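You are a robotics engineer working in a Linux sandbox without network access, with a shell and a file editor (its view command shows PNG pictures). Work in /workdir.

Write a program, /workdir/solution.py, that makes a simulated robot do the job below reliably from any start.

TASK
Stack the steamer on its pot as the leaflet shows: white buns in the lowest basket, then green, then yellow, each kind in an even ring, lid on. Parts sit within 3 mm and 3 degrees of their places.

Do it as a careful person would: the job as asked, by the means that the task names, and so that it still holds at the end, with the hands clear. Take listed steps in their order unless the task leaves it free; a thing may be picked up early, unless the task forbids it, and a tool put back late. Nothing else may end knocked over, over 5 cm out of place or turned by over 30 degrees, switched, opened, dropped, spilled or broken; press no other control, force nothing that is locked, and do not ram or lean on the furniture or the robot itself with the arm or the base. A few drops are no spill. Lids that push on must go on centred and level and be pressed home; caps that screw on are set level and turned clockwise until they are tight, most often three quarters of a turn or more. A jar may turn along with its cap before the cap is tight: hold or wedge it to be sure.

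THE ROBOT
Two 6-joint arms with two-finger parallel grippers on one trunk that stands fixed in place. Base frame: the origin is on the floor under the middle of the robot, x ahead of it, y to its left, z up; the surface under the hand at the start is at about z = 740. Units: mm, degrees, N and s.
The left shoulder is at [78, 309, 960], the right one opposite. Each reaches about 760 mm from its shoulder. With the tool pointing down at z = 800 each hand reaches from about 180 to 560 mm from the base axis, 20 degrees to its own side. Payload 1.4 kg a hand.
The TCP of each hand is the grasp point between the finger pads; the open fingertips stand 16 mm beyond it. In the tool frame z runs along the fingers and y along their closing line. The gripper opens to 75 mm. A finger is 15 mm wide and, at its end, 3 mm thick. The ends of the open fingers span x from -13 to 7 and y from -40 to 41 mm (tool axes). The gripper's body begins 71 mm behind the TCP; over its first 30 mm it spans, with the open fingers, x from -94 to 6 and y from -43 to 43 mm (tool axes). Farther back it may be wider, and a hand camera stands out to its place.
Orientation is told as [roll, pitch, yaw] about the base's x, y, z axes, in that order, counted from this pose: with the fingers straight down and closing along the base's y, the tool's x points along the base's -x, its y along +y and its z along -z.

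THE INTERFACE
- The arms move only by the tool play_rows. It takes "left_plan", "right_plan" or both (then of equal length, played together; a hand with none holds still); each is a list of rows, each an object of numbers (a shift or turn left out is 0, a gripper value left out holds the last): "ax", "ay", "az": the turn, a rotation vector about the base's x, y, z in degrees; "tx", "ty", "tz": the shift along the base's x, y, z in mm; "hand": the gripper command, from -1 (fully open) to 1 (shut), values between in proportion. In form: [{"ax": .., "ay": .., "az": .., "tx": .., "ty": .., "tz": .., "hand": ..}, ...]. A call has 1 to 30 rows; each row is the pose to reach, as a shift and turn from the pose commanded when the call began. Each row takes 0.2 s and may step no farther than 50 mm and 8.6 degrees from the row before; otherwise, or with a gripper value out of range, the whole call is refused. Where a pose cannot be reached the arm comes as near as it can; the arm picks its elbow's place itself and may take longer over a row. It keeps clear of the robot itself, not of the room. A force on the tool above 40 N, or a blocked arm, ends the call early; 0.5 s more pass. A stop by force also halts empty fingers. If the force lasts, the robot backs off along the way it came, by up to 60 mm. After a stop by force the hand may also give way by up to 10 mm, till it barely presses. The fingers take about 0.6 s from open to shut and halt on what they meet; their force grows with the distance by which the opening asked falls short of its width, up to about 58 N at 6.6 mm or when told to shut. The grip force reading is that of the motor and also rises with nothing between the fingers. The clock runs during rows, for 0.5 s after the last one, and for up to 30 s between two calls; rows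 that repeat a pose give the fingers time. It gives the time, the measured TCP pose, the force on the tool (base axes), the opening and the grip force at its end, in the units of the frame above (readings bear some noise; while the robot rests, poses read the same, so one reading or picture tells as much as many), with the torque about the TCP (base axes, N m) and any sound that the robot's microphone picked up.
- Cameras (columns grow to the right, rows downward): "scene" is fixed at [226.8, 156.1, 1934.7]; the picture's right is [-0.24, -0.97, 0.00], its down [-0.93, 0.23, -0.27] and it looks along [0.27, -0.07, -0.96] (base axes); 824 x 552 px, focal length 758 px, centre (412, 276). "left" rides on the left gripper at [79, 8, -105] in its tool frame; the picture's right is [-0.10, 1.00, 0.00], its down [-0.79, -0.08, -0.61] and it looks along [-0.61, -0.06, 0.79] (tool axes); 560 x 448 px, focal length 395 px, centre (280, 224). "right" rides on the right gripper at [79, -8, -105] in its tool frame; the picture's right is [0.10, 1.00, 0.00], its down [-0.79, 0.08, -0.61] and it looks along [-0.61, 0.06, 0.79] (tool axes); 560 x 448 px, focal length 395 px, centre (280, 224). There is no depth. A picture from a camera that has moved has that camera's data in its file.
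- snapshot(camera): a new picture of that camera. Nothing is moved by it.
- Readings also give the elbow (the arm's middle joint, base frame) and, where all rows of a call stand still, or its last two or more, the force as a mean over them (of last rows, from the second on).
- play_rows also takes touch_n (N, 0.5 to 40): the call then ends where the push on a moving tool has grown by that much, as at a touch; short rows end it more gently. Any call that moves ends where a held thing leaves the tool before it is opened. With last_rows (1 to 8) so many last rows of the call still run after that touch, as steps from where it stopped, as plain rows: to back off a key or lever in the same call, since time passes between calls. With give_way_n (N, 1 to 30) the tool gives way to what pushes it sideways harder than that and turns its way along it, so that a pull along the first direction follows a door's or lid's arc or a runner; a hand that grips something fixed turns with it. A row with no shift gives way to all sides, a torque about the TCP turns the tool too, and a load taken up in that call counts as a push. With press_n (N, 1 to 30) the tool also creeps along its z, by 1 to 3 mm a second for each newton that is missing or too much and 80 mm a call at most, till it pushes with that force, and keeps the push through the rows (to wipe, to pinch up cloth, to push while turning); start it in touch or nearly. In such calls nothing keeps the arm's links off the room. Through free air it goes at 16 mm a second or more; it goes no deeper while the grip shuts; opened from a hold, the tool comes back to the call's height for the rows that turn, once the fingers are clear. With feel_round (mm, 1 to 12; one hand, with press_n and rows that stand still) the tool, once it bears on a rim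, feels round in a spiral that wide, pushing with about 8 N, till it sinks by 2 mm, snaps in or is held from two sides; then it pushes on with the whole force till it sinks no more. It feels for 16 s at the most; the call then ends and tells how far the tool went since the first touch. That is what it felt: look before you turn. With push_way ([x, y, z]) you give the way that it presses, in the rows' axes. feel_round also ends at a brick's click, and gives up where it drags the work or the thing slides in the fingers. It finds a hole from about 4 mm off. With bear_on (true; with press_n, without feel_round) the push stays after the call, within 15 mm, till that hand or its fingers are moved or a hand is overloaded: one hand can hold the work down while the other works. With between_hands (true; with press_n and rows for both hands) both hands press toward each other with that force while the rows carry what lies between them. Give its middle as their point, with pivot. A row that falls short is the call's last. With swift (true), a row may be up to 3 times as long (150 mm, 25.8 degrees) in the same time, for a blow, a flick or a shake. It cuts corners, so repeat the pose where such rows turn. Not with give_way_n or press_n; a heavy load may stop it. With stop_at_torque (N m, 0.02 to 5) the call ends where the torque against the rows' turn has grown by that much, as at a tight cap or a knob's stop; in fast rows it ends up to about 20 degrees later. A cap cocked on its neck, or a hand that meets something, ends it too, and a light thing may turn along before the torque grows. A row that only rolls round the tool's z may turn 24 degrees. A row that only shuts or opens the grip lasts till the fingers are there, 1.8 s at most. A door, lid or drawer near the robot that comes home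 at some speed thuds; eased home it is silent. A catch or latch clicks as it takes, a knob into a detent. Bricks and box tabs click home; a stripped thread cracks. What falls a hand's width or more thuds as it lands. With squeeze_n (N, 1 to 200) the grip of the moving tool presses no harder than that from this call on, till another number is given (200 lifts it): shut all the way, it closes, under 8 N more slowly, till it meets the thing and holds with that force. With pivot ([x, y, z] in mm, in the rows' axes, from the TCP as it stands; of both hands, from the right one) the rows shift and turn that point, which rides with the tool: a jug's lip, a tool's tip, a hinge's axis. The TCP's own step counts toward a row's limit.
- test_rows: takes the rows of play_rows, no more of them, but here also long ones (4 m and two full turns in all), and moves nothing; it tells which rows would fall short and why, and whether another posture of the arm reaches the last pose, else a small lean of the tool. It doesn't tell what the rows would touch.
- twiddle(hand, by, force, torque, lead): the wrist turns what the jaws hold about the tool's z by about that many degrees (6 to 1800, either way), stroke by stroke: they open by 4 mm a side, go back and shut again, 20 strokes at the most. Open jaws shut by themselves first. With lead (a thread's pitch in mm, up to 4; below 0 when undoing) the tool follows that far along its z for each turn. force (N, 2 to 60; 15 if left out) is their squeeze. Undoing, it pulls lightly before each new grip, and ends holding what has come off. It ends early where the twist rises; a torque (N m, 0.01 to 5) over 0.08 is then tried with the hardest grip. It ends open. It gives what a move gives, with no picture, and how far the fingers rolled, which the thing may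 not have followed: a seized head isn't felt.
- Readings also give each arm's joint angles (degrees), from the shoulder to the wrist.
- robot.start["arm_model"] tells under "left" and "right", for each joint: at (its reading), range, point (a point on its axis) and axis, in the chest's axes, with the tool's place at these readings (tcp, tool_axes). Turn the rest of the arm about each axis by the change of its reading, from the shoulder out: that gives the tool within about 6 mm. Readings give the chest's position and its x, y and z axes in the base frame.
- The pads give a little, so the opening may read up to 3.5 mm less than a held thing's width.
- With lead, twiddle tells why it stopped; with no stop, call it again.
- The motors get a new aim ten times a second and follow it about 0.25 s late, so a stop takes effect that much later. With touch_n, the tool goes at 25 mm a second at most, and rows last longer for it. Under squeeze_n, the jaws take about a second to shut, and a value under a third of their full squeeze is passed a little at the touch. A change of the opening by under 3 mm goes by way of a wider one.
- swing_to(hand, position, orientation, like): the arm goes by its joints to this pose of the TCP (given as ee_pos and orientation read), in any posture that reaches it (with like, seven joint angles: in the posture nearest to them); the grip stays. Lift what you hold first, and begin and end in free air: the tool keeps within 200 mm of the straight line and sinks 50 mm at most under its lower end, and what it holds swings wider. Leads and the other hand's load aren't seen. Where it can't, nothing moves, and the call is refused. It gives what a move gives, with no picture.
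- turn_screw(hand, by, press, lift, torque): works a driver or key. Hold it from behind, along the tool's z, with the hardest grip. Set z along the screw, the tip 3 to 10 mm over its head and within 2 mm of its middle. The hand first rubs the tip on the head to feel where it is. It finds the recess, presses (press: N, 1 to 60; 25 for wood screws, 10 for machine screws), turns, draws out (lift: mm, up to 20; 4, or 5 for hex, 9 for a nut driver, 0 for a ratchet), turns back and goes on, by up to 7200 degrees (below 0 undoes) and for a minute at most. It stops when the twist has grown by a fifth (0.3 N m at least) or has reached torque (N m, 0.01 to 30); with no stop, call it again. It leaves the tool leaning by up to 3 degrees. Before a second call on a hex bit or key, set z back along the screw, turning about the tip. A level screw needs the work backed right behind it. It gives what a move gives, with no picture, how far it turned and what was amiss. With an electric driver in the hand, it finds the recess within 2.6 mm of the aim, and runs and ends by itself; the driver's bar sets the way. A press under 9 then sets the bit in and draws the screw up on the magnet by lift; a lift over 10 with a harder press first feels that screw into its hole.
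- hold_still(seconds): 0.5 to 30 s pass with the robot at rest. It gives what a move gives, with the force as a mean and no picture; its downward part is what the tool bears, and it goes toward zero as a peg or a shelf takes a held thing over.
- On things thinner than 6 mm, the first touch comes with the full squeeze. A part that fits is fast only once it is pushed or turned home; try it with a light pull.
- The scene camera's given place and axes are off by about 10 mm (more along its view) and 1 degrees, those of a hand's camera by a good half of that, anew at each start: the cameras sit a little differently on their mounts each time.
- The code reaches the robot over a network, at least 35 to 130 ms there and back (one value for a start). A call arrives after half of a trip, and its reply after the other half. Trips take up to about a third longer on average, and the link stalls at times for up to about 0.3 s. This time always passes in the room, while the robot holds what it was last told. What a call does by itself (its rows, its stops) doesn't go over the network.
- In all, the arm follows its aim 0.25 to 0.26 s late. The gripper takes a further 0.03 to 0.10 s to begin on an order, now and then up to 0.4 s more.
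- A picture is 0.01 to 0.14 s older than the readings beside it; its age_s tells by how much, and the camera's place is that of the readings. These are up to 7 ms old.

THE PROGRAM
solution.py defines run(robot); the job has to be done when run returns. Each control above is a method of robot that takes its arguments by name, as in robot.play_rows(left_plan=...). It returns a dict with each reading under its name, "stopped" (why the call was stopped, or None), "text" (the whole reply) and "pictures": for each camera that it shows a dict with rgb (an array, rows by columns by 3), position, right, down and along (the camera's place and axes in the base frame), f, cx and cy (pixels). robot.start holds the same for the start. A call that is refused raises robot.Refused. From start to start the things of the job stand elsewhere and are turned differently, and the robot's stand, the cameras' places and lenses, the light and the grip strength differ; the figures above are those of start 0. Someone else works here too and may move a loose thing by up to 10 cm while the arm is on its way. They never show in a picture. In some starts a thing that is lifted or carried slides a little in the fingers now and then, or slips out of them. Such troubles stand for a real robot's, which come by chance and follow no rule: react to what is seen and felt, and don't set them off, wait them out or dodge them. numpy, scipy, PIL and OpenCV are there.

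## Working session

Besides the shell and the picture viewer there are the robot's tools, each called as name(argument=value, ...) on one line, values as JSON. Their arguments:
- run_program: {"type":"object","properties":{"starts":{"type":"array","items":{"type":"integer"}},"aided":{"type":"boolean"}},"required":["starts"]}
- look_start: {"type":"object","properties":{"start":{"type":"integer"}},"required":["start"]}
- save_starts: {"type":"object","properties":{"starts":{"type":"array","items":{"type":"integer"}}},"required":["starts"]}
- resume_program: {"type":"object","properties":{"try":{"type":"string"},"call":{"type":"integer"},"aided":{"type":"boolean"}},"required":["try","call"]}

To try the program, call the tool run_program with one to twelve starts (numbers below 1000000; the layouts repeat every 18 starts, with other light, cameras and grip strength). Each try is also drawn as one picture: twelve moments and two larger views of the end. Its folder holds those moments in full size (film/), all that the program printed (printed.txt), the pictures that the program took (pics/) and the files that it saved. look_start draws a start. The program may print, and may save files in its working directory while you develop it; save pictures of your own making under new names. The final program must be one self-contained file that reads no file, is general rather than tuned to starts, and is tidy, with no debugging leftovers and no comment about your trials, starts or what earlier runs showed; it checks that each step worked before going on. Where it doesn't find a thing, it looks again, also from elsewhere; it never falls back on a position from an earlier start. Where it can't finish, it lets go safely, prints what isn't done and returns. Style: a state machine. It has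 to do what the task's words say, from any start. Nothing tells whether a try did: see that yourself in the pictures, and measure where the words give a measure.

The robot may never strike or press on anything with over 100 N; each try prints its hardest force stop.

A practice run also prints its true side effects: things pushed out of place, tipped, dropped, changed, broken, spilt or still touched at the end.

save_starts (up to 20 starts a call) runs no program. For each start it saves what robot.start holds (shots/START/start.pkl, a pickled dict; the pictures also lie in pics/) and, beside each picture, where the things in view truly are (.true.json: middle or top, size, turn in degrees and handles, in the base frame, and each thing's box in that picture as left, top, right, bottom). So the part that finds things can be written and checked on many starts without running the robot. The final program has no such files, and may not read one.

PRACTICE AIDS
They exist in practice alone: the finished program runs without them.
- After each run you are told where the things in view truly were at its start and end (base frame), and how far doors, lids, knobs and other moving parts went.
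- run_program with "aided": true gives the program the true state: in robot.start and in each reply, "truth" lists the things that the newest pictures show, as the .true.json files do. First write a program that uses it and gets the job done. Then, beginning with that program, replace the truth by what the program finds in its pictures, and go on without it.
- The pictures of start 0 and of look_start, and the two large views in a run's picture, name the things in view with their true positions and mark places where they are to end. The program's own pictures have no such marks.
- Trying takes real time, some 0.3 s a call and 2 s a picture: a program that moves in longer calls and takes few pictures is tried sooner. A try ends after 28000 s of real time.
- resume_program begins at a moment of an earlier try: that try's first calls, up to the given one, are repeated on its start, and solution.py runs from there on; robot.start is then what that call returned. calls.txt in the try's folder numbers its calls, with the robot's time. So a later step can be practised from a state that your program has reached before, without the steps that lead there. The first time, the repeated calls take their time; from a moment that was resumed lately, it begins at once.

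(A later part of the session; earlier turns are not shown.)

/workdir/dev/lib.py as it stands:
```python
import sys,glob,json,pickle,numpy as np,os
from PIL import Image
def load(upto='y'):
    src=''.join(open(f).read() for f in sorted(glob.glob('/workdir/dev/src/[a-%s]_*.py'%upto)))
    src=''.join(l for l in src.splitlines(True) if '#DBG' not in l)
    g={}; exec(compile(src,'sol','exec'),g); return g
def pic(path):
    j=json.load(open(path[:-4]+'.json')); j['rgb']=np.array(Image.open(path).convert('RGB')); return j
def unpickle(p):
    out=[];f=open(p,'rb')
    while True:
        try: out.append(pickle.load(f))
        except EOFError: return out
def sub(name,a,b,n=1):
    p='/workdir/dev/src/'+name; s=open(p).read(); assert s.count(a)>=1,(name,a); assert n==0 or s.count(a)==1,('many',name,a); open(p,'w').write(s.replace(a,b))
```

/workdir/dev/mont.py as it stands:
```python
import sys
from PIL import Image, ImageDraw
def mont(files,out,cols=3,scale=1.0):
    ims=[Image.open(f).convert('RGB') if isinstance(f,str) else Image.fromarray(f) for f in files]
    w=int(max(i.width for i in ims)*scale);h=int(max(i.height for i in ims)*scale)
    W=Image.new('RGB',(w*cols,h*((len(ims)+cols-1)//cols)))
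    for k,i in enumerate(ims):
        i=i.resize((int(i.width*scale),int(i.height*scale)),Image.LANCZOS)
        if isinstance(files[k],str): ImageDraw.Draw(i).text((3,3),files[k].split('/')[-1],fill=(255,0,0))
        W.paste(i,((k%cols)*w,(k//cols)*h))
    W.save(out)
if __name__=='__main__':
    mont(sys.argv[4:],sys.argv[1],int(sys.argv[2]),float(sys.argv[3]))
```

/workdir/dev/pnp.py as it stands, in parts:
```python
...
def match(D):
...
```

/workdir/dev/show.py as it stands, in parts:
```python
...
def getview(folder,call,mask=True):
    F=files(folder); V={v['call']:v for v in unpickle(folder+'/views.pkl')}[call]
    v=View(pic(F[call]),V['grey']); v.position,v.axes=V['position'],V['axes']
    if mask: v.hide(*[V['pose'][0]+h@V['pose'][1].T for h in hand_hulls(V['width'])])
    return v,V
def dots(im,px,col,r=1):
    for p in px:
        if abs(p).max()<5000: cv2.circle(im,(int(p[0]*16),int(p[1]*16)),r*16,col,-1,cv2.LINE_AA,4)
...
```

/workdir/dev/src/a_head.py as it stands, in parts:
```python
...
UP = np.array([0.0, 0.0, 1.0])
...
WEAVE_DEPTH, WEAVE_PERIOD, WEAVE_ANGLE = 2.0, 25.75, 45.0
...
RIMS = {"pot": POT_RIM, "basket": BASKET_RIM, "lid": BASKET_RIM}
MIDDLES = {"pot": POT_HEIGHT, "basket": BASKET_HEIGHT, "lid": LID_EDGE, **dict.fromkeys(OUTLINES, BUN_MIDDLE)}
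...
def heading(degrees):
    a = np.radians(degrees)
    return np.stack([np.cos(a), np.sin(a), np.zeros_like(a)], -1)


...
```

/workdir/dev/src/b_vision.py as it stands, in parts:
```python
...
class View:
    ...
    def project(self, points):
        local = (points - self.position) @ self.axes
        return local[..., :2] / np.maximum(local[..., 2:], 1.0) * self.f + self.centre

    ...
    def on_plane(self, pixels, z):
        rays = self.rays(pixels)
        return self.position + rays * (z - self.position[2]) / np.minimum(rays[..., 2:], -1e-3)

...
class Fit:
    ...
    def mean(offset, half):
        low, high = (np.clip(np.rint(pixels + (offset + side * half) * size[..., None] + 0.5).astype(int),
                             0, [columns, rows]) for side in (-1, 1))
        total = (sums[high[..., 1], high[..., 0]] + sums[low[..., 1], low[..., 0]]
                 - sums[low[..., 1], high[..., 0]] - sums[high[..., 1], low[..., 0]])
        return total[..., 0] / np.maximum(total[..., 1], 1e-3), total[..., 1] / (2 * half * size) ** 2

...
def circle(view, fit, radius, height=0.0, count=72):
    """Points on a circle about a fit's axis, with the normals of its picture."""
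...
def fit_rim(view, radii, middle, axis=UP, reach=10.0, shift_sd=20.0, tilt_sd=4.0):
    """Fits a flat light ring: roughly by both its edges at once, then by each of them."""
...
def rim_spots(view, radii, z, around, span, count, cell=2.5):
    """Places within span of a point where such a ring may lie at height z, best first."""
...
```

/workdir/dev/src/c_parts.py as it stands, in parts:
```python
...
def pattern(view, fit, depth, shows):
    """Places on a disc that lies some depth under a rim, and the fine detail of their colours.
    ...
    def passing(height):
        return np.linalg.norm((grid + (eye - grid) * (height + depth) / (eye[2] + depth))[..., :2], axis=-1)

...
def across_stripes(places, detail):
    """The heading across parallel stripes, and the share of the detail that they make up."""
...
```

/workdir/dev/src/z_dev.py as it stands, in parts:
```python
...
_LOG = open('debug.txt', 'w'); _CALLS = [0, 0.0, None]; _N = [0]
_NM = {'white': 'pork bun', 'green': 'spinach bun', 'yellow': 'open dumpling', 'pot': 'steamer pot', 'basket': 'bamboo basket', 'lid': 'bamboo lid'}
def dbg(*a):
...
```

```bash
cd /workdir; awk -F'[][ ]' '$2>=217 && $2<=229' runs/011_start4/debug.txt | cut -c1-200 | grep -v "^left\|^right"; grep -n "thing\|trays" runs/011_start4/debug.txt | cut -c1-100; grep -A8 "CUT" runs/011_start4/debug.txt | head -20; sed -n 50,57p runs/011_start4/calls.txt | cut -c1-300; python3 dev/show.py runs/011_start4 2 1 221 228
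```

```text
[217 342 58]  look left [412.  37. 953.] (60 -7 -12) jump [-0.9 -0.8 -0.5] [-0.   0.  -0.1] bbwwww
[217 342 58]    truth ('b', [429.0, 29.0, 862.0, -90.0], [6.1, -10.4, -0.6], -2.5) ('w', [442.0, 65.0, 832.0, -71.0], [7.8, -11.3, -0.2]) ('w', [399.0, 7.0, 832.0, 41.0], [4.9, -8.5, 0.4]) ('w', [398.
[217 342 58] CHECK white [[0.9, -0.7, 0.4], [0.2, 1.0, 1.0], [-0.2, -0.8, 0.9], [1.4, 0.4, 1.1]]
[217 342 58] STATE choose
[218 349 60] CHOSEN right white [ 470.1 -363.1  757.3] tool (-12 10 0) goal [ 276. -112.  757.] None
[218 349 60] STATE take
[221 353 61]  look right [ 471. -365.  804.] (-12 10 0) jump [ 0.  -1.1 -3.5] [0.1 0.4 0. ] gw
[222 355 61]   slide [ -3.7   2.8 -19.2] [-0.1  0.   0.1] err [-0.9 -0.8  0. ] lag [-1.8  1.9 -2.4]
[223 356 61]   slide [  0.8   0.9 -12.1] [-0.1 -0.1  0.1] err [-0.6  0.4  0.1] lag [-1.2  1.5 -2.5]
[224 356 61]   slide [ 0.6 -0.4 -8.1] [-0.1  0.1 -0. ] err [-0.3 -0.1  0.1] lag [-0.8  1.6 -2.6]
[224 356 61]   before grip [ 467.6 -362.5  764.8] (-12 10 0) w 50.1 0.0 F [0.1, 0.3, 1.3] lag [-0.8  1.6 -2.6]
[225 362 61]   gripped [ 468.  -364.4  764.7] (-12 10 -1) w 36.6 7.7 F [0.2, 0.5, 0.7] lag [-1.3  3.5 -2.4] ('held', [469.3, -364.7, 757.4])
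[226 364 61]   slide [ 0.1 -0.1 40.1] [-0. -0.  0.] err [-2.1  2.1 -2.9] lag [0.9 1.4 0.4]
[226 364 61] STATE carry
[226 364 61]   set-down yaw 54.0 clear 8.4 tool (42 10 -1)
[228 368 61] TROUBLE the part slipped out
[228 368 61] STATE recover
[229 369 61]   slide [ 0.2 -0.2 15.1] [ 0. -0. -0.] err [-0.5 -1.3 -3. ] lag [0.1 0.9 3.7]
[229 369 61] STATE choose
[229 369 68] TROUBLE the next part is not found or cannot be gripped
[229 369 68] STATE recover
12:[23 45 16]   thing basket [317.  420.3 797.9] 18.4
13:[23 45 16]   thing basket [297.8 254.8 797.9] -6.5
14:[23 45 16]   thing basket [463.3 235.4 797.7] 43.6
15:[23 45 16]   thing pot [434.1  21.2 815.1] -1.7
16:[23 45 16]   thing green [ 415.8 -213.2  756.8] 0.0
17:[23 45 16]   thing green [ 492.  -285.7  756.9] 0.0
18:[23 45 16]   thing yellow [ 476.6 -205.5  756.9] 0.0
19:[23 45 16]   thing yellow [ 409.  -140.1  757.1] 0.0
20:[23 45 16]   thing white [ 549.2 -152.4  753.1] 0.0
21:[23 45 16]   thing yellow [210.6  -1.8 753. ] 0.0
22:[23 45 16]   thing white [ 350.  -181.8  757. ] 0.0
23:[23 45 16]   thing white [ 368.7 -271.6  757. ] 0.0
24:[23 45 16]   thing white [ 290.1 -146.6  756.9] 0.0
25:[23 45 16]   thing green [ 276.5 -240.8  757. ] 0.0
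26:[23 45 16]   thing green [ 674.4 -206.4  753.1] 0.0
27:[23 45 16]   thing white [ 471.7 -359.6  756.9] 0.0
28:[23 45 16]   thing green [ 406.3 -521.3  753.1] 0.0
29:[23 45 16]   thing yellow [ 240.5 -349.7  756.9] 0.0
30:[23 45 16]   trays [([368.0, -226.0, 746.0], -3), ([372.0, 309.0, 746.0], -7)]
[54 97 27] CUT left None t: 97.0
left_ee_pos: [271.4, 264.0, 993.3]
left_orientation: [0.0, 11.8, -9.4]
left_wrist_force: [4.9, -0.7, 2.4]
left_moment: [0.0, 0.0, 0.05]
left_gripper_width: 75.1
left_gripper_force: 0.1
left_joint angles: [9.5, 7.5, 0.0, 96.8, 87.5, 90.0, 0.1]
left_elbow: [113.2, 291.1, 1223.6]
--
[55 98 27] CUT left None t: 97.8
left_ee_pos: [270.3, 264.1, 993.6]
left_orientation: [-0.1, 12.0, -9.4]
left_wrist_force: [0.3, -0.9, 0.3]
left_moment: [-0.03, -0.04, 0.02]
left_gripper_width: 75.1
left_gripper_force: 0.1
left_joint angles: [9.5, 7.5, 0.0, 96.8, 87.7, 89.9, 0.1]
left_elbow: [113.2, 291.1, 1223.6]
50 87.6 s play_rows
51 92.4 s play_rows
52 92.5 s snapshot
53 93.9 s play_rows
54 97.0 s play_rows
55 97.8 s play_rows
56 98.6 s play_rows
57 99.5 s play_rows
```

View /workdir/runs/011_start4/film.png

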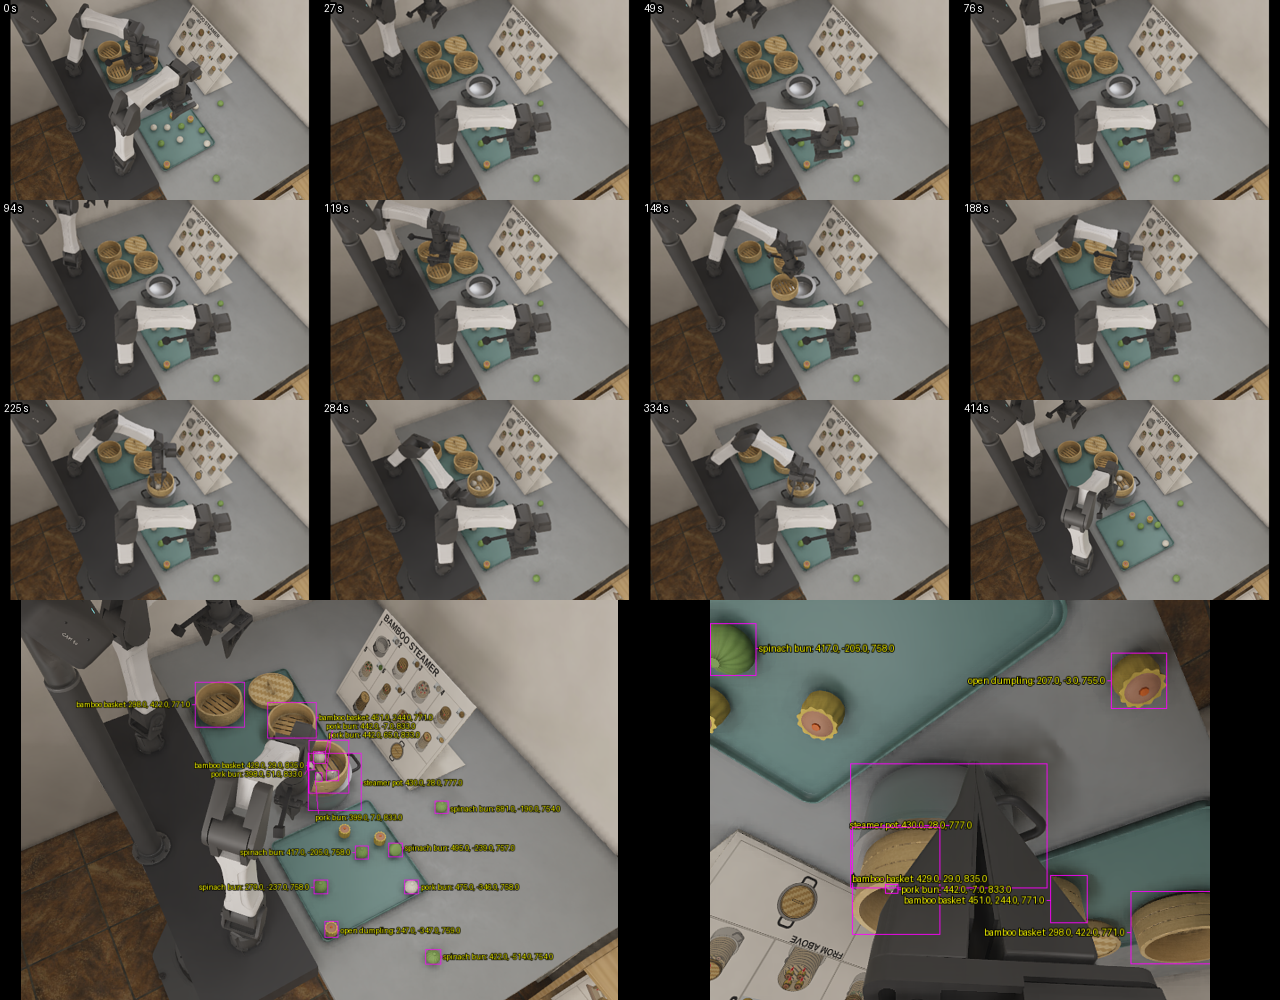

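```bash
cd /workdir; cat > dev/t8.py <<'E'
import sys; sys.path.insert(0,'/workdir/dev')
from show import *
np.set_printoptions(precision=2,suppress=True,linewidth=200)
F='runs/011_start4'
last=None
for i,(n,k,o) in enumerate(unpickle(F+'/calls.pkl')):
    for t in o.get('truth',[]):
        if t['name']=='spinach bun' and abs(t['centre'][0]-497)<20 and (t['centre'],t['yaw'])!=last: last=t['centre'],t['yaw']; print(i,n,t)
V=unpickle(F+'/views.pkl')
print([(t[0],t[1].round().tolist()) for t in V[-1]['things']])
print([v['call'] for v in V[:30]])
E
python3 dev/t8.py; grep "thing" runs/011_start6/debug.txt | cut -c1-70;  python3 dev/show.py runs/011_start4 3 0.8 4 6 8 10 12 17
```

```text
0 start {'name': 'spinach bun', 'centre': [499.0, -277.0, 758.0], 'size': [34.0, 33.0, 29.0], 'yaw': 73.0, 'tilt': 0, 'foot_top_z': [744.0, 773.0]}
225 play_rows {'name': 'spinach bun', 'centre': [499.0, -276.0, 758.0], 'size': [34.0, 33.0, 29.0], 'yaw': 73.0, 'tilt': 0, 'foot_top_z': [744.0, 773.0]}
226 play_rows {'name': 'spinach bun', 'centre': [495.0, -239.0, 757.0], 'size': [34.0, 33.0, 29.0], 'yaw': -64.0, 'tilt': 134, 'foot_top_z': [731.0, 782.0]}
[('basket', [321.0, 418.0, 797.0]), ('basket', [466.0, 232.0, 797.0]), ('green', [415.0, -216.0, 757.0]), ('green', [491.0, -290.0, 757.0]), ('yellow', [477.0, -209.0, 757.0]), ('yellow', [409.0, -143.0, 757.0]), ('yellow', [212.0, -3.0, 753.0]), ('green', [276.0, -243.0, 757.0]), ('green', [676.0, -211.0, 753.0]), ('green', [404.0, -524.0, 752.0]), ('yellow', [240.0, -352.0, 757.0]), ('white', [862.0, 51.0, 753.0]), ('lid', [486.0, 397.0, 768.0]), ('basket', [435.0, 19.0, 861.0]), ('white', [405.0, 42.0, 832.0]), ('white', [404.0, -1.0, 832.0]), ('white', [447.0, -18.0, 833.0]), ('white', [450.0, 54.0, 832.0])]
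[4, 6, 8, 10, 12, 15, 17, 19, 21, 23, 28, 31, 34, 37, 40, 43, 46, 49, 52, 59, 62, 65, 68, 71, 74, 76, 78, 81, 87, 89]
[23 45 18]   thing basket [564.2 446.6 797.8] 47.8
[23 45 18]   thing basket [397.7 453.7 797.9] -2.4
[23 45 18]   thing white [337.6 232.5 753. ] 0.0
[23 45 18]   thing white [339.9 310.5 753. ] 0.0
[23 45 18]   thing pot [514.  233.1 815.1] 5.0
[23 45 18]   thing white [394.9   5.6 757.5] 0.0
[23 45 18]   thing white [ 299.3 -101.8  753.5] 0.0
[23 45 18]   thing green [398.3 -48.4 756.8] 0.0
[23 45 18]   thing green [ 432.6 -216.9  753. ] 0.0
[23 45 18]   thing green [601.3  87.5 757. ] 0.0
[23 45 18]   thing yellow [303.6 -10.  752.5] 0.0
[23 45 18]   thing yellow [ 471.3 -137.9  756.9] 0.0
[23 45 18]   thing yellow [649.7 -37.  752.5] 0.0
[23 45 18]   thing yellow [553.7   5.3 757.2] 0.0
[23 45 18]   thing green [ 568.  -143.5  756.8] 0.0
[23 45 18]   thing green [ 374.8 -257.9  753.1] 0.0
[23 45 18]   thing white [ 298.  -161.1  753.1] 0.0
```

View /tmp/m.png

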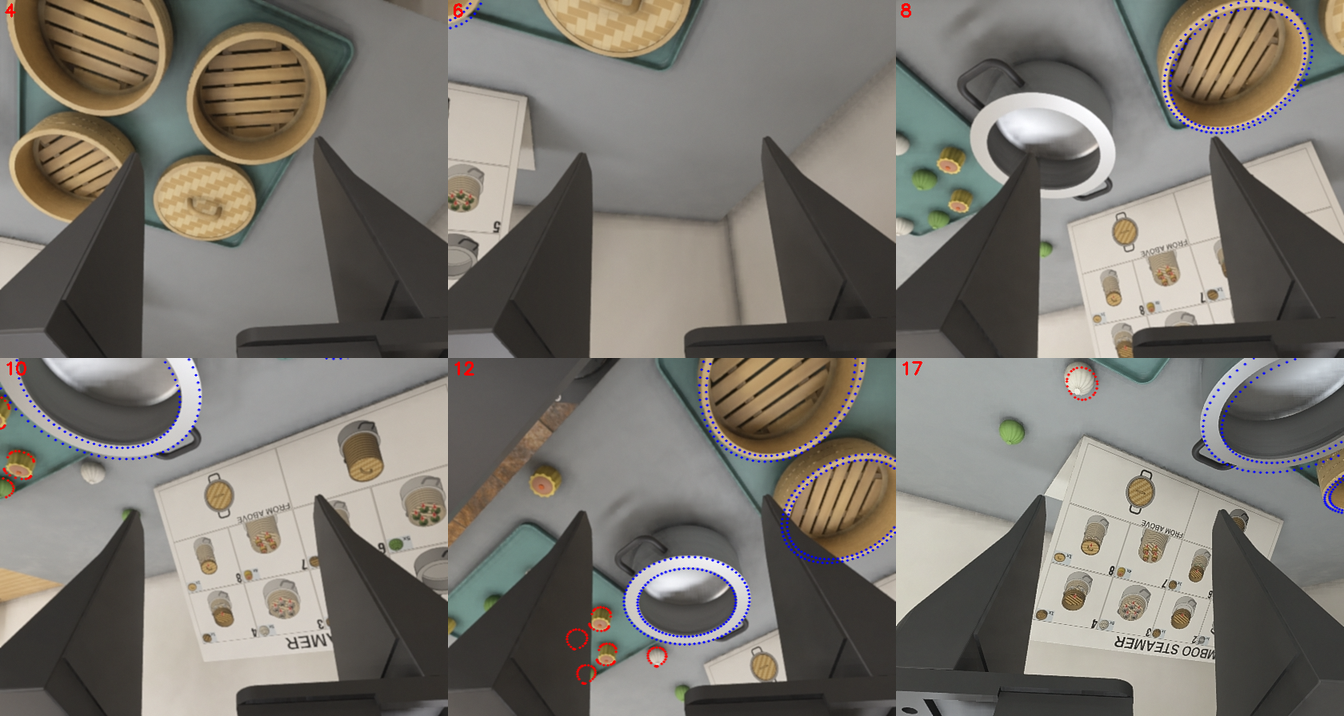

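```bash
cd /workdir; cat > dev/t8.py <<'E'
import sys; sys.path.insert(0,'/workdir/dev')
from show import *
np.set_printoptions(precision=2,suppress=True,linewidth=200)
def wv(view,fit):
    places, (light, _, yellow) = pattern(view, fit, WEAVE_DEPTH, lambda passing: (passing(-WEAVE_DEPTH) < 56) & (np.min([passing(height) for height in (0, 12, 26)], axis=0) > 26))
    if len(places)<100: return len(places)
    yaw, share = across_stripes(places, yellow)
    wave = abs(np.mean(yellow * np.exp(2j * np.pi * (places @ heading(yaw)) / WEAVE_PERIOD))) / yellow.std()
    return 'n %d std %.2f yaw %.1f share %.2f wave %.2f'%(len(places),light.std(),yaw-45,share,wave)
ims=[]
for F,c in (('runs/011_start4',4),('runs/011_start6',4),('runs/011_start6',6)):
    v,V=getview(F,c); im=v.rgb.astype(np.uint8).copy()
    for kind in ('basket','lid'):
        z=742+MIDDLES[kind]
        for s in rim_spots(v,RIMS[kind],z,v.on_plane(np.array([280,150.]),z),280,5):
            f=fit_rim(v,RIMS[kind],s,UP,14.0); print(F[-7:],c,kind,s,f.origin,'seen %.2f sup %.2f'%(f.seen,f.support),wv(v,f))
            if kind=='lid': dots(im,v.project(circle(v,f,70)[0]),(0,0,255))
    ims.append(im)
mont(ims,'/tmp/m.png',3,1)
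E
python3 dev/t8.py
```

```text
_start4 4 basket [291.71 418.56 796.  ] [293.07 419.97 796.69] seen 0.99 sup 1.00 n 10639 std 0.23 yaw -24.5 share 0.20 wave 0.04
_start4 4 basket [279.21 253.56 796.  ] [279.62 253.83 797.41] seen 0.67 sup 1.00 n 8241 std 0.22 yaw 49.4 share 0.23 wave 0.11
_start4 4 basket [441.71 238.56 796.  ] [445.07 241.08 794.19] seen 0.62 sup 0.98 n 6447 std 0.21 yaw 0.7 share 0.27 wave 0.02
_start4 4 basket [451.71 248.56 796.  ] [445.12 241.04 794.12] seen 0.62 sup 0.98 n 6448 std 0.21 yaw 0.6 share 0.28 wave 0.02
_start4 4 basket [321.71 291.06 796.  ] [323.73 289.89 796.29] seen 0.94 sup 0.28 n 10360 std 0.19 yaw 25.7 share 0.27 wave 0.13
_start4 4 lid [304.12 424.55 766.  ] [297.18 425.5  790.19] seen 1.00 sup 0.65 n 10438 std 0.22 yaw -26.1 share 0.23 wave 0.02
_start4 4 lid [286.62 242.05 766.  ] [279.69 253.8  797.26] seen 0.67 sup 1.00 n 8252 std 0.22 yaw 49.5 share 0.23 wave 0.11
_start4 4 lid [466.62 227.05 766.  ] [446.8  239.79 791.69] seen 0.62 sup 0.98 n 6528 std 0.21 yaw 0.5 share 0.28 wave 0.02
_start4 4 lid [294.12 254.55 766.  ] [279.7  253.8  797.25] seen 0.67 sup 1.00 n 8252 std 0.22 yaw 49.5 share 0.23 wave 0.11
_start4 4 lid [314.12 414.55 766.  ] [306.4  419.81 771.3 ] seen 1.00 sup 0.54 n 10833 std 0.22 yaw -23.0 share 0.26 wave 0.06
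_start6 4 basket [544.78 450.66 796.  ] [555.82 453.22 786.38] seen 1.00 sup 0.99 n 9356 std 0.12 yaw 2.9 share 0.46 wave 0.08
_start6 4 basket [387.28 455.66 796.  ] [388.96 459.31 792.34] seen 0.83 sup 0.97 n 9848 std 0.22 yaw 132.9 share 0.54 wave 0.03
_start6 4 basket [394.78 623.16 796.  ] [394.92 624.87 794.15] seen 0.38 sup 0.93 n 3648 std 0.15 yaw -21.9 share 0.57 wave 0.09
_start6 4 basket [324.78 450.66 796.  ] [328.76 447.42 785.38] seen 0.90 sup 0.38 n 10000 std 0.18 yaw 132.9 share 0.29 wave 0.05
_start6 4 basket [509.78 235.66 796.  ] [514.34 237.68 794.84] seen 0.51 sup 0.29 n 5067 std 0.13 yaw 122.9 share 0.34 wave 0.24
_start6 4 lid [579.81 459.19 766.  ] [555.91 453.25 786.29] seen 1.00 sup 0.99 n 9357 std 0.12 yaw 2.9 share 0.46 wave 0.08
_start6 4 lid [404.81 466.69 766.  ] [389.   459.32 792.27] seen 0.83 sup 0.97 n 9854 std 0.22 yaw 132.9 share 0.54 wave 0.03
_start6 4 lid [404.81 451.69 766.  ] [389.01 459.32 792.25] seen 0.83 sup 0.97 n 9854 std 0.22 yaw 132.9 share 0.54 wave 0.03
_start6 4 lid [412.31 649.19 766.  ] [406.45 646.88 770.18] seen 0.40 sup 0.91 n 4005 std 0.15 yaw -20.4 share 0.57 wave 0.11
_start6 4 lid [339.81 459.19 766.  ] [340.74 456.52 767.68] seen 0.89 sup 0.48 n 9814 std 0.18 yaw 132.5 share 0.35 wave 0.06
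_start6 6 basket [558.85 446.79 796.  ] [559.89 448.29 795.23] seen 1.00 sup 0.99 n 9286 std 0.21 yaw 2.8 share 0.47 wave 0.02
_start6 6 basket [398.85 619.29 796.  ] [398.71 619.89 798.16] seen 0.42 sup 0.97 n 3566 std 0.17 yaw -23.7 share 0.31 wave 0.09
_start6 6 basket [396.35 456.79 796.  ] [394.82 455.19 795.73] seen 0.29 sup 1.00 n 1000 std 0.04 yaw -20.7 share 0.23 wave 0.29
_start6 6 basket [518.85 571.79 796.  ] [515.94 572.31 810.34] seen 0.97 sup 0.44 n 9263 std 0.14 yaw -2.4 share 0.45 wave 0.15
_start6 6 basket [516.35 449.29 796.  ] [525.65 444.64 786.59] seen 1.00 sup 0.54 n 9553 std 0.19 yaw 3.9 share 0.17 wave 0.08
_start6 6 lid [588.79 451.98 766.  ] [572.2  453.7  782.92] seen 1.00 sup 0.76 n 9362 std 0.19 yaw 1.3 share 0.49 wave 0.06
_start6 6 lid [411.29 644.48 766.  ] [407.81 629.36 783.86] seen 0.43 sup 0.98 n 3735 std 0.17 yaw -44.4 share 0.30 wave 0.30
_start6 6 lid [588.79 436.98 766.  ] [573.   447.17 782.15] seen 1.00 sup 0.77 n 9385 std 0.21 yaw 2.1 share 0.49 wave 0.03
_start6 6 lid [598.79 461.98 766.  ] [596.44 464.29 763.11] seen 1.00 sup 0.61 n 9350 std 0.18 yaw -0.7 share 0.51 wave 0.05
_start6 6 lid [408.79 461.98 766.  ] [397.54 455.97 792.62] seen 0.29 sup 1.00 n 1044 std 0.04 yaw -20.4 share 0.23 wave 0.29
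```

View /tmp/m.png

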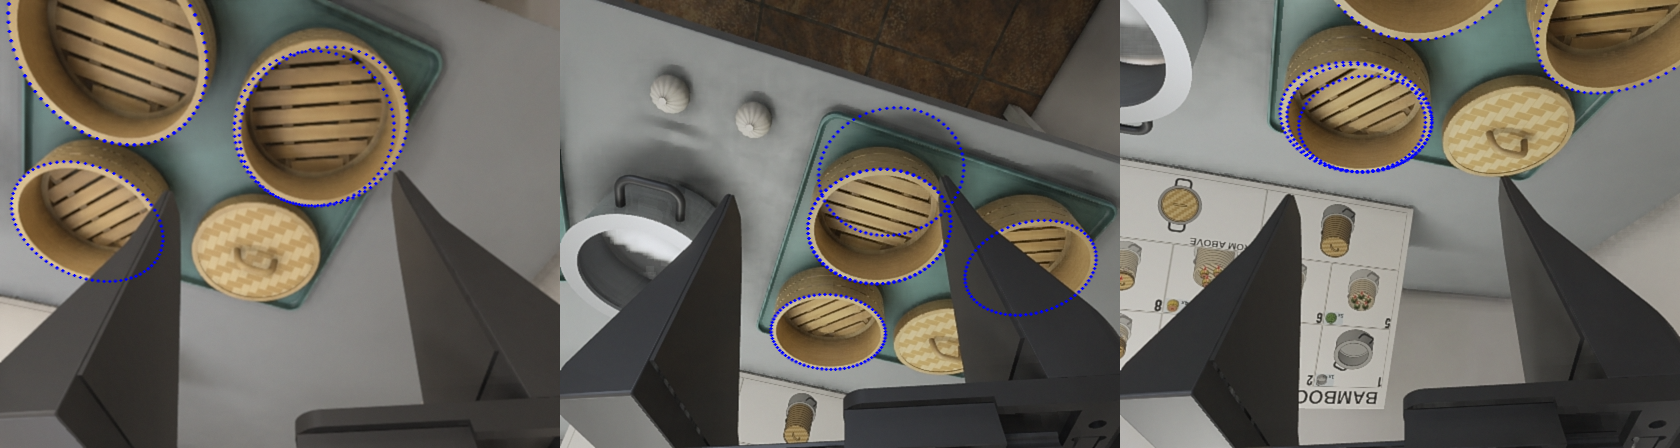

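```bash
cd /workdir; awk -F'[][ ]' '$2>=683 && $2<=721' runs/011_start6/debug.txt | cut -c1-200 | grep -v "slide\|truth"; python3 dev/show.py runs/011_start6 3 0.9 686 695 697 699 701 703
```

```text
[683 1006 112]  look left [ 489.  242. 1037.] (100 -8 -12) jump [ 0.5 -0.2  0.2] [-0.  -0.1 -0. ] byyyy
[683 1006 112] CHECK yellow [[0.3, -0.7, -0.3], [-0.7, -0.7, 0.2], [-0.6, -0.4, 0.4], [0.1, 0.7, 0.0]]
[683 1006 112] STATE choose
[683 1006 112] CHOSEN left lid [571.6 613.4 768.1] tool (88 5 -35) goal [514.7 235.9 973.9] -0.9757541774053067
[683 1006 112] STATE take
[686 1014 113]  look left [565. 614. 845.] (88 5 -35) jump [-0.5  1.3  0.2] [0.1 0.  0.1] l
[694 1022 113]   before grip [568.5 611.3 798.8] (88 5 -35) w 29.7 0.1 F [9.0, 7.9, -2.3] lag [ 1.5 -1.3  1.6]
[695 1023 113]   gripped [568.9 610.  798. ] (88 5 -35) w 7.1 38.8 F [1.4, 1.2, -0.5] lag [ 1.1 -0.1  2.5] ('held', [584.1, 611.8, 776.6])
[697 1024 113]   hold lid [-0.6  0.  26.3] fit [ 0.1  0.2 25.6] tilt [ 0.1 -0.1  0.1] 0.08 0.67
[697 1024 113] STATE sight_stack
[697 1024 113]   set-down yaw -0.9750711862926487 clear 31.3 tool (89 5 -35)
[697 1024 113]   peep [ 15. -26.  30.] 0.375
[699 1029 113]   hold lid [-0.6  0.  26.3] fit [ 0.   0.2 26. ] tilt [ 1.   0.2 -0.2] 0.18 0.67
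[699 1029 113]  look left [ 510.  210. 1043.] (89 5 -34) jump [0. 0. 0.] [0. 0. 0.] 
[701 1032 113]   hold lid [-0.6  0.  26.3] fit [-0.   0.1 25.5] tilt [ 0.4  0.  -0.1] 0.16 0.68
[701 1032 114]  look left [ 443.  220. 1081.] (40 20 -12) jump [0. 0. 0.] [0. 0. 0.] 
[703 1035 114]   hold lid [-0.6  0.  26.3] fit [-0.1  0.2 25.7] tilt [ 0.7  0.3 -0.3] 0.14 0.68
[703 1035 114]  look left [ 377.  211. 1115.] (30 26 -12) jump [0. 0. 0.] [0. 0. 0.] 
[703 1035 114] TROUBLE the stack is not in its place
[703 1035 114] STATE recover
[704 1037 116]   set-down yaw 312.0 clear 45.4 tool (42 5 -35)
[704 1037 116] STATE carry
[704 1037 116]   set-down yaw 312.0 clear 45.4 tool (42 5 -35)
[706 1044 116]   hold lid [-0.6  0.  26.3] fit [-0.4  0.1 26.4] tilt [ 0.4  0.6 -0.5] 0.1 0.69
[706 1044 116]  look left [439. 490. 814.] (42 5 -35) jump [0. 0. 0.] [0. 0. 0.] 
[706 1044 116] STATE set_down
[711 1048 116]   set down [441.4 490.1 795.9] (42 5 -36) w 7.1 39.2 F [-1.0, 2.1, 5.7] lag [ -0.2  -3.5 -13.3] [1.6 0.2 5.8] ('held', [453.6, 480.2, 774.8])
[711 1048 116] STATE release
[712 1049 116]   released [441.  490.2 797.1] (42 5 -36) w 30.1 0.1 F [-4.0, -0.9, 1.0] lag [  0.2  -3.6 -14.5] ('held', [453.2, 480.3, 776.0])
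[714 1052 116] STATE choose
[714 1052 117] CHOSEN left lid [453.6 480.2 768.2] tool (42 -0 -25) goal [514.7 235.9 974. ] -0.9750711862926487
[714 1052 117] STATE take
[717 1054 117]  look left [450. 482. 844.] (42 0 -25) jump [ 1.5 -0.4  0. ] [-0.1 -0.  -0.3] l
[717 1054 117] STATE choose
[717 1054 117] CHOSEN left lid [448.1 487.7 768.2] tool (41 -0 -25) goal [515.  235.6 974. ] -1.23025714208945
[717 1054 117] STATE take
[720 1057 117]    surprise lid [448.1 487.7 768.2] [-1.   2.  -0.2] 31 [ 0.002 -0.005  1.   ]
[720 1057 117]    moved lid [448.1 487.7 768.2] [447.1 489.6 768. ]
[720 1057 117]  look left [444. 487. 844.] (41 0 -25) jump [ 0. -0.  0.] [-0. -0.  0.] lTraceback (most recent call last):
  File "/workdir/dev/show.py", line 34, in <module>
    mont([draw(sys.argv[1],int(c),'raw' not in sys.argv) for c in a],'/tmp/m.png',int(sys.argv[2]),float(sys.argv[3]))
          ~~~~^^^^^^^^^^^^^^^^^^^^^^^^^^^^^^^^^^^^^^^^^^
  File "/workdir/dev/show.py", line 20, in draw
    v,V=getview(folder,call); im=v.rgb.astype(np.uint8).copy()
        ~~~~~~~^^^^^^^^^^^^^
  File "/workdir/dev/show.py", line 12, in getview
    F=files(folder); V={v['call']:v for v in unpickle(folder+'/views.pkl')}[call]
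                       ~~~~~~~~~~~~~~~~~~~~~~~~~~~~~~~~~~~~~~~~~~~~~~~~~~~~^^^^^^
KeyError: 695
```

```bash
cd /workdir; python3 dev/show.py runs/011_start6 3 0.9 686 697 699 701 703 706
```

```text
(no output)
```

View /tmp/m.png

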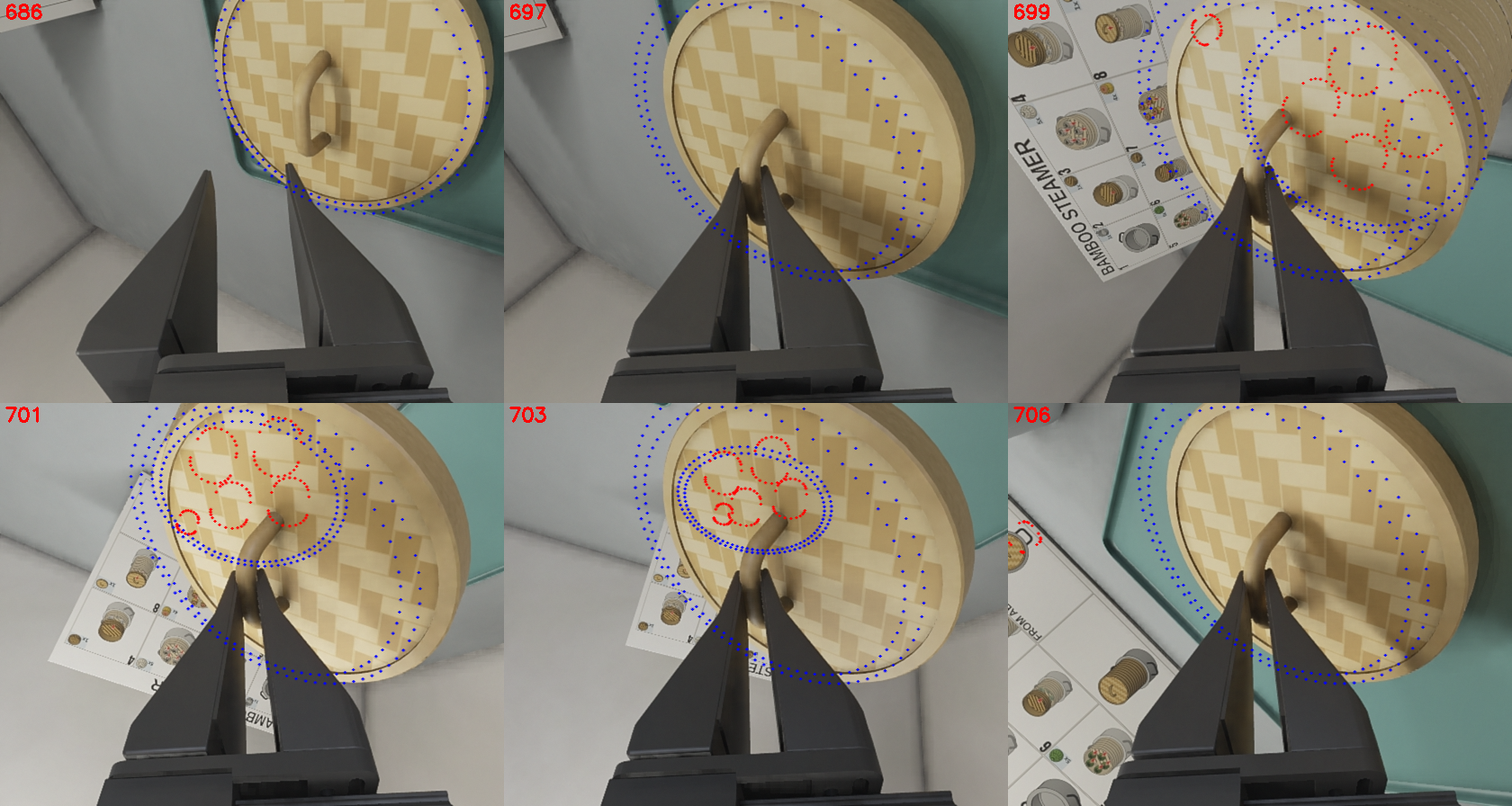

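```bash
cd /workdir; cat > dev/seatlog.py <<'E'
import sys,re; sys.path.insert(0,'/workdir/dev')
from lib import *
F='runs/'+sys.argv[1]; C=unpickle(F+'/calls.pkl'); a,b=int(sys.argv[2]),int(sys.argv[3]); name=sys.argv[4] if len(sys.argv)>4 else 'bamboo basket'
L={}
for l in open(F+'/debug.txt'):
    m=re.match(r'\[(\d+) \d+ \d+\] (.*)',l)
    if m and 'STATE' not in l and 'truth' not in l: L.setdefault(int(m[1]),[]).append(re.sub(r'\s+',' ',m[2]))
for i in range(a,b+1):
    T=[t for t in C[i][2].get('truth',[]) if t['name']==name and t['centre'][2]>815]
    t=max(T,key=lambda t:t['centre'][2]) if T else None
    print(i,t and (t['centre'],t['yaw'],t['tilt']),' | '.join(L.get(i,[]))[:210])
E
python3 dev/seatlog.py 011_start11 174 194;python3 dev/seatlog.py 011_start11 333 352; python3 dev/seatlog.py 011_start6 68 88
```

```text
174 ([462.0, 190.0, 835.0], -90.0, 0)  gripped [344.6 607.5 790.7] (24 20 0) w 6.0 47.9 F [0.5, 0.8, 1.2] lag [-0.4 -1.2 -1.2] ('held', [376.4, 548.5, 797.8])
175 ([462.0, 190.0, 835.0], -90.0, 0)  slide [ 0.1 -0.1 26.1] [-0. 0. 0.] err [-3.8 -2.5 -6.8] lag [3.4 1.4 5.6]
176 ([462.0, 190.0, 835.0], -90.0, 0)  hold basket [ -7.3 -66.8 -4.9] fit [ -9. -66.8 -4.8] tilt [ 0.2 1.3 -0.1] 0.73 0.35 |  hold yaw 0.3 |  set-down yaw -2.274716098699442 clear 27.4 tool (-2 20 1) |  peep [-45. -78. 0.] 0.5416666666666666
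177 ([418.0, 113.0, 910.0], -91.0, 1) 
178 ([418.0, 113.0, 910.0], -91.0, 1)  hold basket [ -9. -66.8 -4.8] fit [ -9.2 -66.7 -4.8] tilt [ 0. 0.2 -0. ] 0.72 0.35 |  hold yaw -0.5 |  look left [421. 175. 930.] (-2 19 2) jump [-0.3 0.5 0. ] [0.1 0. 0. ] bb |  set-down yaw -2.28957426440910
179 ([460.0, 192.0, 910.0], -90.0, 1) 
180 ([460.0, 192.0, 910.0], -90.0, 1)  hold basket [ -9.2 -66.7 -4.8] fit [ -9.2 -66.8 -4.9] tilt [-0.1 0.1 0. ] 0.73 0.35 |  hold yaw 0.3 |  look left [465. 253. 930.] (-2 20 2) jump [ 0.2 -0.7 0.4] [-0.1 -0.1 -0.1] b
181 ([459.0, 192.0, 897.0], -91.0, 6)  slide [ 1.4 -3.1 -4.1] [ 5.8 0.3 -0.5] err [-2. 0.1 -2.2] lag [ 3.2 -2.2 1.8]
182 ([462.0, 193.0, 899.0], -90.0, 6)  slide [ 1.5 -0. 1.7] [ 0.3 -0.2 0.2] err [ 0.6 -0.3 -0.3] lag [ 2.1 -1.9 1.5] |  above seat [466.7 249. 925.5] (-4 19 8) w 6.0 48.7 F [-8.9, 2.2, -3.7] lag [ 2.1 -1.9 1.5] ('held', [471.8, 181.6, 924.2])
183 ([462.0, 192.0, 893.0], -90.0, 6)  slide [-0.6 0.3 -7.7] [-0. -0.2 -0.1] err [1.3 0.1 2.3] lag [ 0.8 -2. -0.8]
184 ([462.0, 189.0, 892.0], -90.0, 6)  slide [-0.8 -4.3 -2.3] [ 0. 0.2 -0.1] err [-0.2 0. 0.9] lag [ 0.9 -2.1 -1.7]
185 ([462.0, 188.0, 886.0], -91.0, 3)  slide [-0.1 2.7 -8.2] [-2.9 0. 0. ] err [ 1.5 -0.5 -0.8] lag [-0.6 -1.6 -0.8]
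186 ([462.0, 189.0, 883.0], -91.0, 1)  slide [-1.8 3. -8.1] [-3.2 -0.4 0.1] err [ 1.5 -0.7 0.5] lag [-2.1 -0.9 -1.3] |  pressed [467.5 249.8 902.7] (-2 20 2) w 6.0 47.6 F [8.6, -2.6, 2.0] lag [-2.1 -0.9 -1.3] [ 1.6 -1.4 -1. ] ('held', [472.6, 182.7
187 ([461.0, 189.0, 883.0], -91.0, 0)  slide [-1.6 1.4 1.5] [-0.1 0. -0.1] err [ 0.6 -1.1 -1.6] lag [-2.7 0.1 0.2]
188 ([461.0, 190.0, 883.0], -91.0, 0)  slide [-0.4 0.8 1.2] [-0. 0.2 -0. ] err [ 0.1 0. -1.5] lag [-2.7 -0.2 1.3] |  seated [466. 251.3 902.7] (-2 20 2) w 6.0 48.3 F [3.1, -1.4, -2.3] lag [-2.7 -0.2 1.3] [ 0.3 0.1 -1.5] ('held', [471.0, 184.1, 908.
189 ([461.0, 190.0, 882.0], -91.0, 0)  released [464.4 251.6 902.3] (-2 20 2) w 22.1 0.0 F [0.7, 0.4, -1.1] lag [-1. -0.5 1.7] ('held', [469.2, 184.5, 908.4])
190 ([461.0, 190.0, 882.0], -91.0, 0)  slide [ 1.7 -0.3 12.4] [ 0.3 -0.5 0.2] err [-1.8 0.6 -1.7] lag [ 0.9 -1. 3.4]
191 ([461.0, 190.0, 882.0], -91.0, 0)  slide [ 1.9 -0.5 23.7] [ 0.3 -0.4 0.2] err [ 0.3 -0.6 0.4] lag [ 0.5 -0.4 3.1]
192 ([461.0, 190.0, 882.0], -91.0, 0) 
193 ([461.0, 190.0, 882.0], -91.0, 0) 
194 ([461.0, 190.0, 882.0], -91.0, 0)  look left [458. 202. 987.] (70 -8 -12) jump [ 0.3 -0.3 0.1] [-0.1 -0. -0. ] bb | CHECK basket True [-1.3 -0.1 -0.6] from pot [-1.3 -0.1] -0.2 [0. 0. 1.] | CHOSEN left green [ 364.2 -102.8 756.7] tool (-54 10 0
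333 ([514.0, 299.0, 952.0], -90.0, 2) 
334 ([514.0, 298.0, 952.0], -90.0, 2)  hold basket [-10.1 66.9 -4.5] fit [-10. 66.8 -4.5] tilt [-0.1 -0.1 0. ] 0.76 0.34 |  hold yaw 0.2 |  look left [482. 241. 973.] (-35 19 -2) jump [ 0.3 1.3 -0.1] [ 0.1 -0. 0.1] by |  set-down yaw -2.52488975145
335 ([457.0, 190.0, 950.0], -91.0, 2) 
336 ([457.0, 190.0, 950.0], -91.0, 2)  hold basket [-10. 66.8 -4.5] fit [-10.2 66.8 -4.2] tilt [ 0.1 0.1 -0. ] 0.79 0.34 |  hold yaw -0.2 |  look left [421. 135. 972.] (-36 19 -2) jump [-0. 0.1 0. ] [-0. -0. -0.] yy
337 ([460.0, 189.0, 951.0], -90.0, 5)  slide [3.8 1.6 0.8] [-4.2 2.9 0.4] err [ 0.4 -0. 3.7] lag [ 2.3 -0.1 1.2]
338 ([459.0, 190.0, 947.0], -91.0, 6)  slide [-0.4 -0. -2.8] [-0.2 0.8 -0.2] err [-0.5 0.6 0.6] lag [ 2.9 -0.7 1.5]
339 ([459.0, 189.0, 946.0], -91.0, 6)  slide [ 0.4 -0.5 -0.5] [-0.2 0. 0. ] err [-0.6 0.3 -0.4] lag [ 3.4 -0.8 2. ]
340 ([460.0, 188.0, 946.0], -91.0, 6)  slide [ 0.5 -0.2 0.3] [-0. -0. -0.] err [ 1. -0.6 0. ] lag [ 2.2 -0.2 1.9] |  above seat [425.6 136.3 973. ] (-34 19 -8) w 4.1 52.1 F [-1.8, 0.9, -1.8] lag [ 2.2 -0.2 1.9] ('held', [472.5, 185.2, 972.0])
341 ([460.0, 188.0, 939.0], -91.0, 6)  slide [-1. 0.5 -8.1] [-0.1 -0.1 -0. ] err [ 1.1 -0.5 0.9] lag [1.1 0.3 0.9]
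342 ([461.0, 192.0, 938.0], -90.0, 6)  slide [ 1.7 3.6 -1. ] [-0.1 -0.1 -0. ] err [-0.8 -0.1 -0.2] lag [1.8 0.4 1.1]
343 ([462.0, 193.0, 933.0], -91.0, 4)  slide [-1. -1.9 -6.6] [ 2.2 -2.1 -0.1] err [ 0.1 0.6 -0.1] lag [ 1.8 -0.1 1.3]
344 ([461.0, 191.0, 930.0], -91.0, 1)  slide [-1.7 -2.4 -8.3] [ 2.7 -2.1 0.2] err [0.6 0.7 0.7] lag [ 1.2 -0.9 0.5] |  pressed [424.4 136.8 950.1] (-37 20 -1) w 4.1 52.1 F [7.9, -3.8, 2.1] lag [ 1.2 -0.9 0.5] [ 1.1 1.2 -0.8] ('held', [471.3, 185.3,
345 ([461.0, 191.0, 930.0], -90.0, 0)  slide [-1. -1.3 1.3] [ 0.1 -0. 0.2] err [ 0.7 0.1 -1.3] lag [ 0.5 -1. 1.8]
346 ([460.0, 190.0, 930.0], -91.0, 1)  slide [-0.5 -0.1 1. ] [ 0.1 0. -0.1] err [-0.3 -0.6 -1.3] lag [ 0.9 -0.3 2.8] |  seated [423.1 134.9 950. ] (-37 20 -1) w 4.1 51.3 F [2.9, -0.4, -0.1] lag [ 0.9 -0.3 2.8] [-0. -0.5 -0.9] ('held', [469.8, 183.5
347 ([460.0, 190.0, 929.0], -91.0, 0)  released [422.2 135. 950.3] (-37 20 -1) w 22.4 0.0 F [0.2, -0.4, -1.2] lag [ 1.8 -0.4 2.5] ('held', [469.0, 183.6, 956.6])
348 ([460.0, 190.0, 929.0], -91.0, 0)  slide [ 1. -0.1 11.7] [-0. -0.2 0. ] err [ 1.5 0.9 -0.1] lag [ 0.4 -1.4 2.6]
349 ([460.0, 190.0, 929.0], -91.0, 0)  slide [-1.3 -0.9 22.1] [ 0.1 0. -0.2] err [ 0.8 -1. -0.3] lag [-0.5 -0.4 2.9]
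350 ([460.0, 190.0, 929.0], -91.0, 0) 
351 ([460.0, 190.0, 929.0], -91.0, 0) 
352 ([460.0, 190.0, 929.0], -91.0, 0)  look left [ 453. 186. 1036.] (-100 -1 13) jump [ 0.1 -0.3 0.1] [-0. 0. -0.] by | CHECK basket True [-1.7 0.7 -1.5] from pot [-2.5 0.8] 0.1 [0. 0. 1.] | TROUBLE the part does not sit true on the stack
68 ([505.0, 114.0, 983.0], -90.0, 19) 
69 ([505.0, 114.0, 983.0], -90.0, 19)  hold basket [-10.9 -67. -6.2] fit [-10.8 -66.9 -7.3] tilt [-0.6 -0.5 0.2] 0.83 0.35 |  hold yaw 0.4 |  look left [481. 173. 987.] (20 6 -11) jump [-0.6 -0.4 0.1] [-0. 0.1 -0.1] pb |  set-down yaw -0.5952052279
70 ([511.0, 241.0, 863.0], -87.0, 2) 
71 ([511.0, 241.0, 863.0], -87.0, 2)  hold basket [-10.8 -66.9 -7.3] fit [-10.6 -67.1 -7.5] tilt [ 0.7 -0.6 -0.2] 0.49 0.36 |  look left [483. 296. 882.] (18 20 2) jump [ 0.2 -0.8 0. ] [-0.2 -0.1 -0.1] b
72 ([513.0, 243.0, 849.0], -87.0, 6)  slide [ 2.4 -2. -5. ] [ 5.5 2.3 -0.1] err [ 0.1 0.9 -2.4] lag [ 2.3 -2.1 1. ]
73 ([513.0, 242.0, 850.0], -87.0, 6)  slide [-0.1 -0.7 1.8] [0.1 0. 0.1] err [-0.1 0.5 -1.6] lag [ 2.4 -2.4 2. ]
74 ([513.0, 242.0, 850.0], -87.0, 6)  slide [ 0.1 -0.4 1.2] [ 0.1 -0.1 0.1] err [ 0.1 -1.4 -0.4] lag [ 2.3 -0.9 2. ]
75 ([513.0, 242.0, 850.0], -87.0, 6)  slide [-0.1 1.1 0.3] [-0.1 -0. -0.1] err [ 0. -0.7 -0.7] lag [ 2.3 -0.5 2.6] |  above seat [485.7 293.1 875.8] (16 19 8) w 5.5 47.2 F [-1.6, -0.1, -0.5] lag [ 2.3 -0.5 2.6] ('held', [514.9, 231.6, 877.2])
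76 ([513.0, 242.0, 846.0], -87.0, 6)  slide [ 0. 0.7 -7.3] [-0.1 -0.1 -0.3] err [ 0.3 -0.2 2.8] lag [ 2.1 -0.3 -0.3]
77 ([513.0, 241.0, 843.0], -87.0, 6)  slide [ 1.5 -3.6 -2.8] [-0.2 0.1 0.1] err [-1.7 2. -0.4] lag [ 3.8 -2.3 0.1]
78 ([514.0, 238.0, 839.0], -87.0, 4)  slide [ 0.7 0.3 -6.8] [-2.8 -1.4 0.3] err [-0.2 -1.1 0.5] lag [ 4. -1.2 -0.4]
79 ([513.0, 239.0, 838.0], -87.0, 2)  slide [-0.8 3.3 -9.4] [-3. -1.7 0.1] err [-0.9 -0.9 3. ] lag [ 4.8 -0.3 -3.4] |  pressed [484.4 293.7 855.8] (18 20 1) w 5.6 47.1 F [5.6, -0.2, 2.1] lag [ 4.8 -0.3 -3.4] [-0.6 -1.5 1.5] ('held', [513.2, 232.7,
80 ([513.0, 239.0, 838.0], -87.0, 2)  slide [ 0.5 1.6 -1. ] [ 0.4 0.1 -0.1] err [-0.6 -1.1 0.5] lag [ 5.4 0.9 -3.8]
81 ([513.0, 239.0, 838.0], -87.0, 2)  slide [ 0.4 0.9 -0.3] [ 0.2 0. -0. ] err [-0.4 -1.7 0.7] lag [ 5.6 2.3 -4.4]
82 ([513.0, 239.0, 838.0], -87.0, 2)  slide [ 0.3 1.3 -0.5] [0.2 0.1 0.1] err [-0.2 -0.1 0.3] lag [ 5.7 2. -4.5] |  seated [484.7 295.1 855.1] (18 20 1) w 5.5 47.0 F [-0.7, -0.8, 2.8] lag [ 5.7 2. -4.5] [-0.1 -0.3 0.5] ('held', [513.5, 234.0, 864.
83 ([512.0, 239.0, 835.0], -87.0, 0)  released [484.2 295. 855.5] (18 20 1) w 22.6 0.0 F [-0.2, -0.3, 0.1] lag [ 6.2 2.1 -4.9] ('held', [512.9, 233.9, 864.6])
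84 ([512.0, 239.0, 835.0], -87.0, 0)  slide [ 0.5 0.1 11.7] [ 0.1 -0.1 0.1] err [ 5.6 1.4 -5.7] lag [0.6 0.7 0.8]
85 ([512.0, 239.0, 835.0], -87.0, 0)  slide [-5.6 -1.4 27.7] [-0.3 0.7 0.1] err [-0.3 0.7 -2.9] lag [ 0.9 -0.1 3.7]
86 ([512.0, 239.0, 835.0], -87.0, 0) 
87 ([512.0, 239.0, 835.0], -87.0, 0) 
88 ([512.0, 239.0, 835.0], -87.0, 0)  look left [497. 250. 944.] (90 -7 -12) jump [1. 0.3 0.3] [-0. -0.1 -0.1] bbw | CHECK basket True [-0.8 -0.6 -0.9] from pot [-0.8 -0.6] 2.9 [0. 0. 1.] | TROUBLE the part does not sit true on the stack
```

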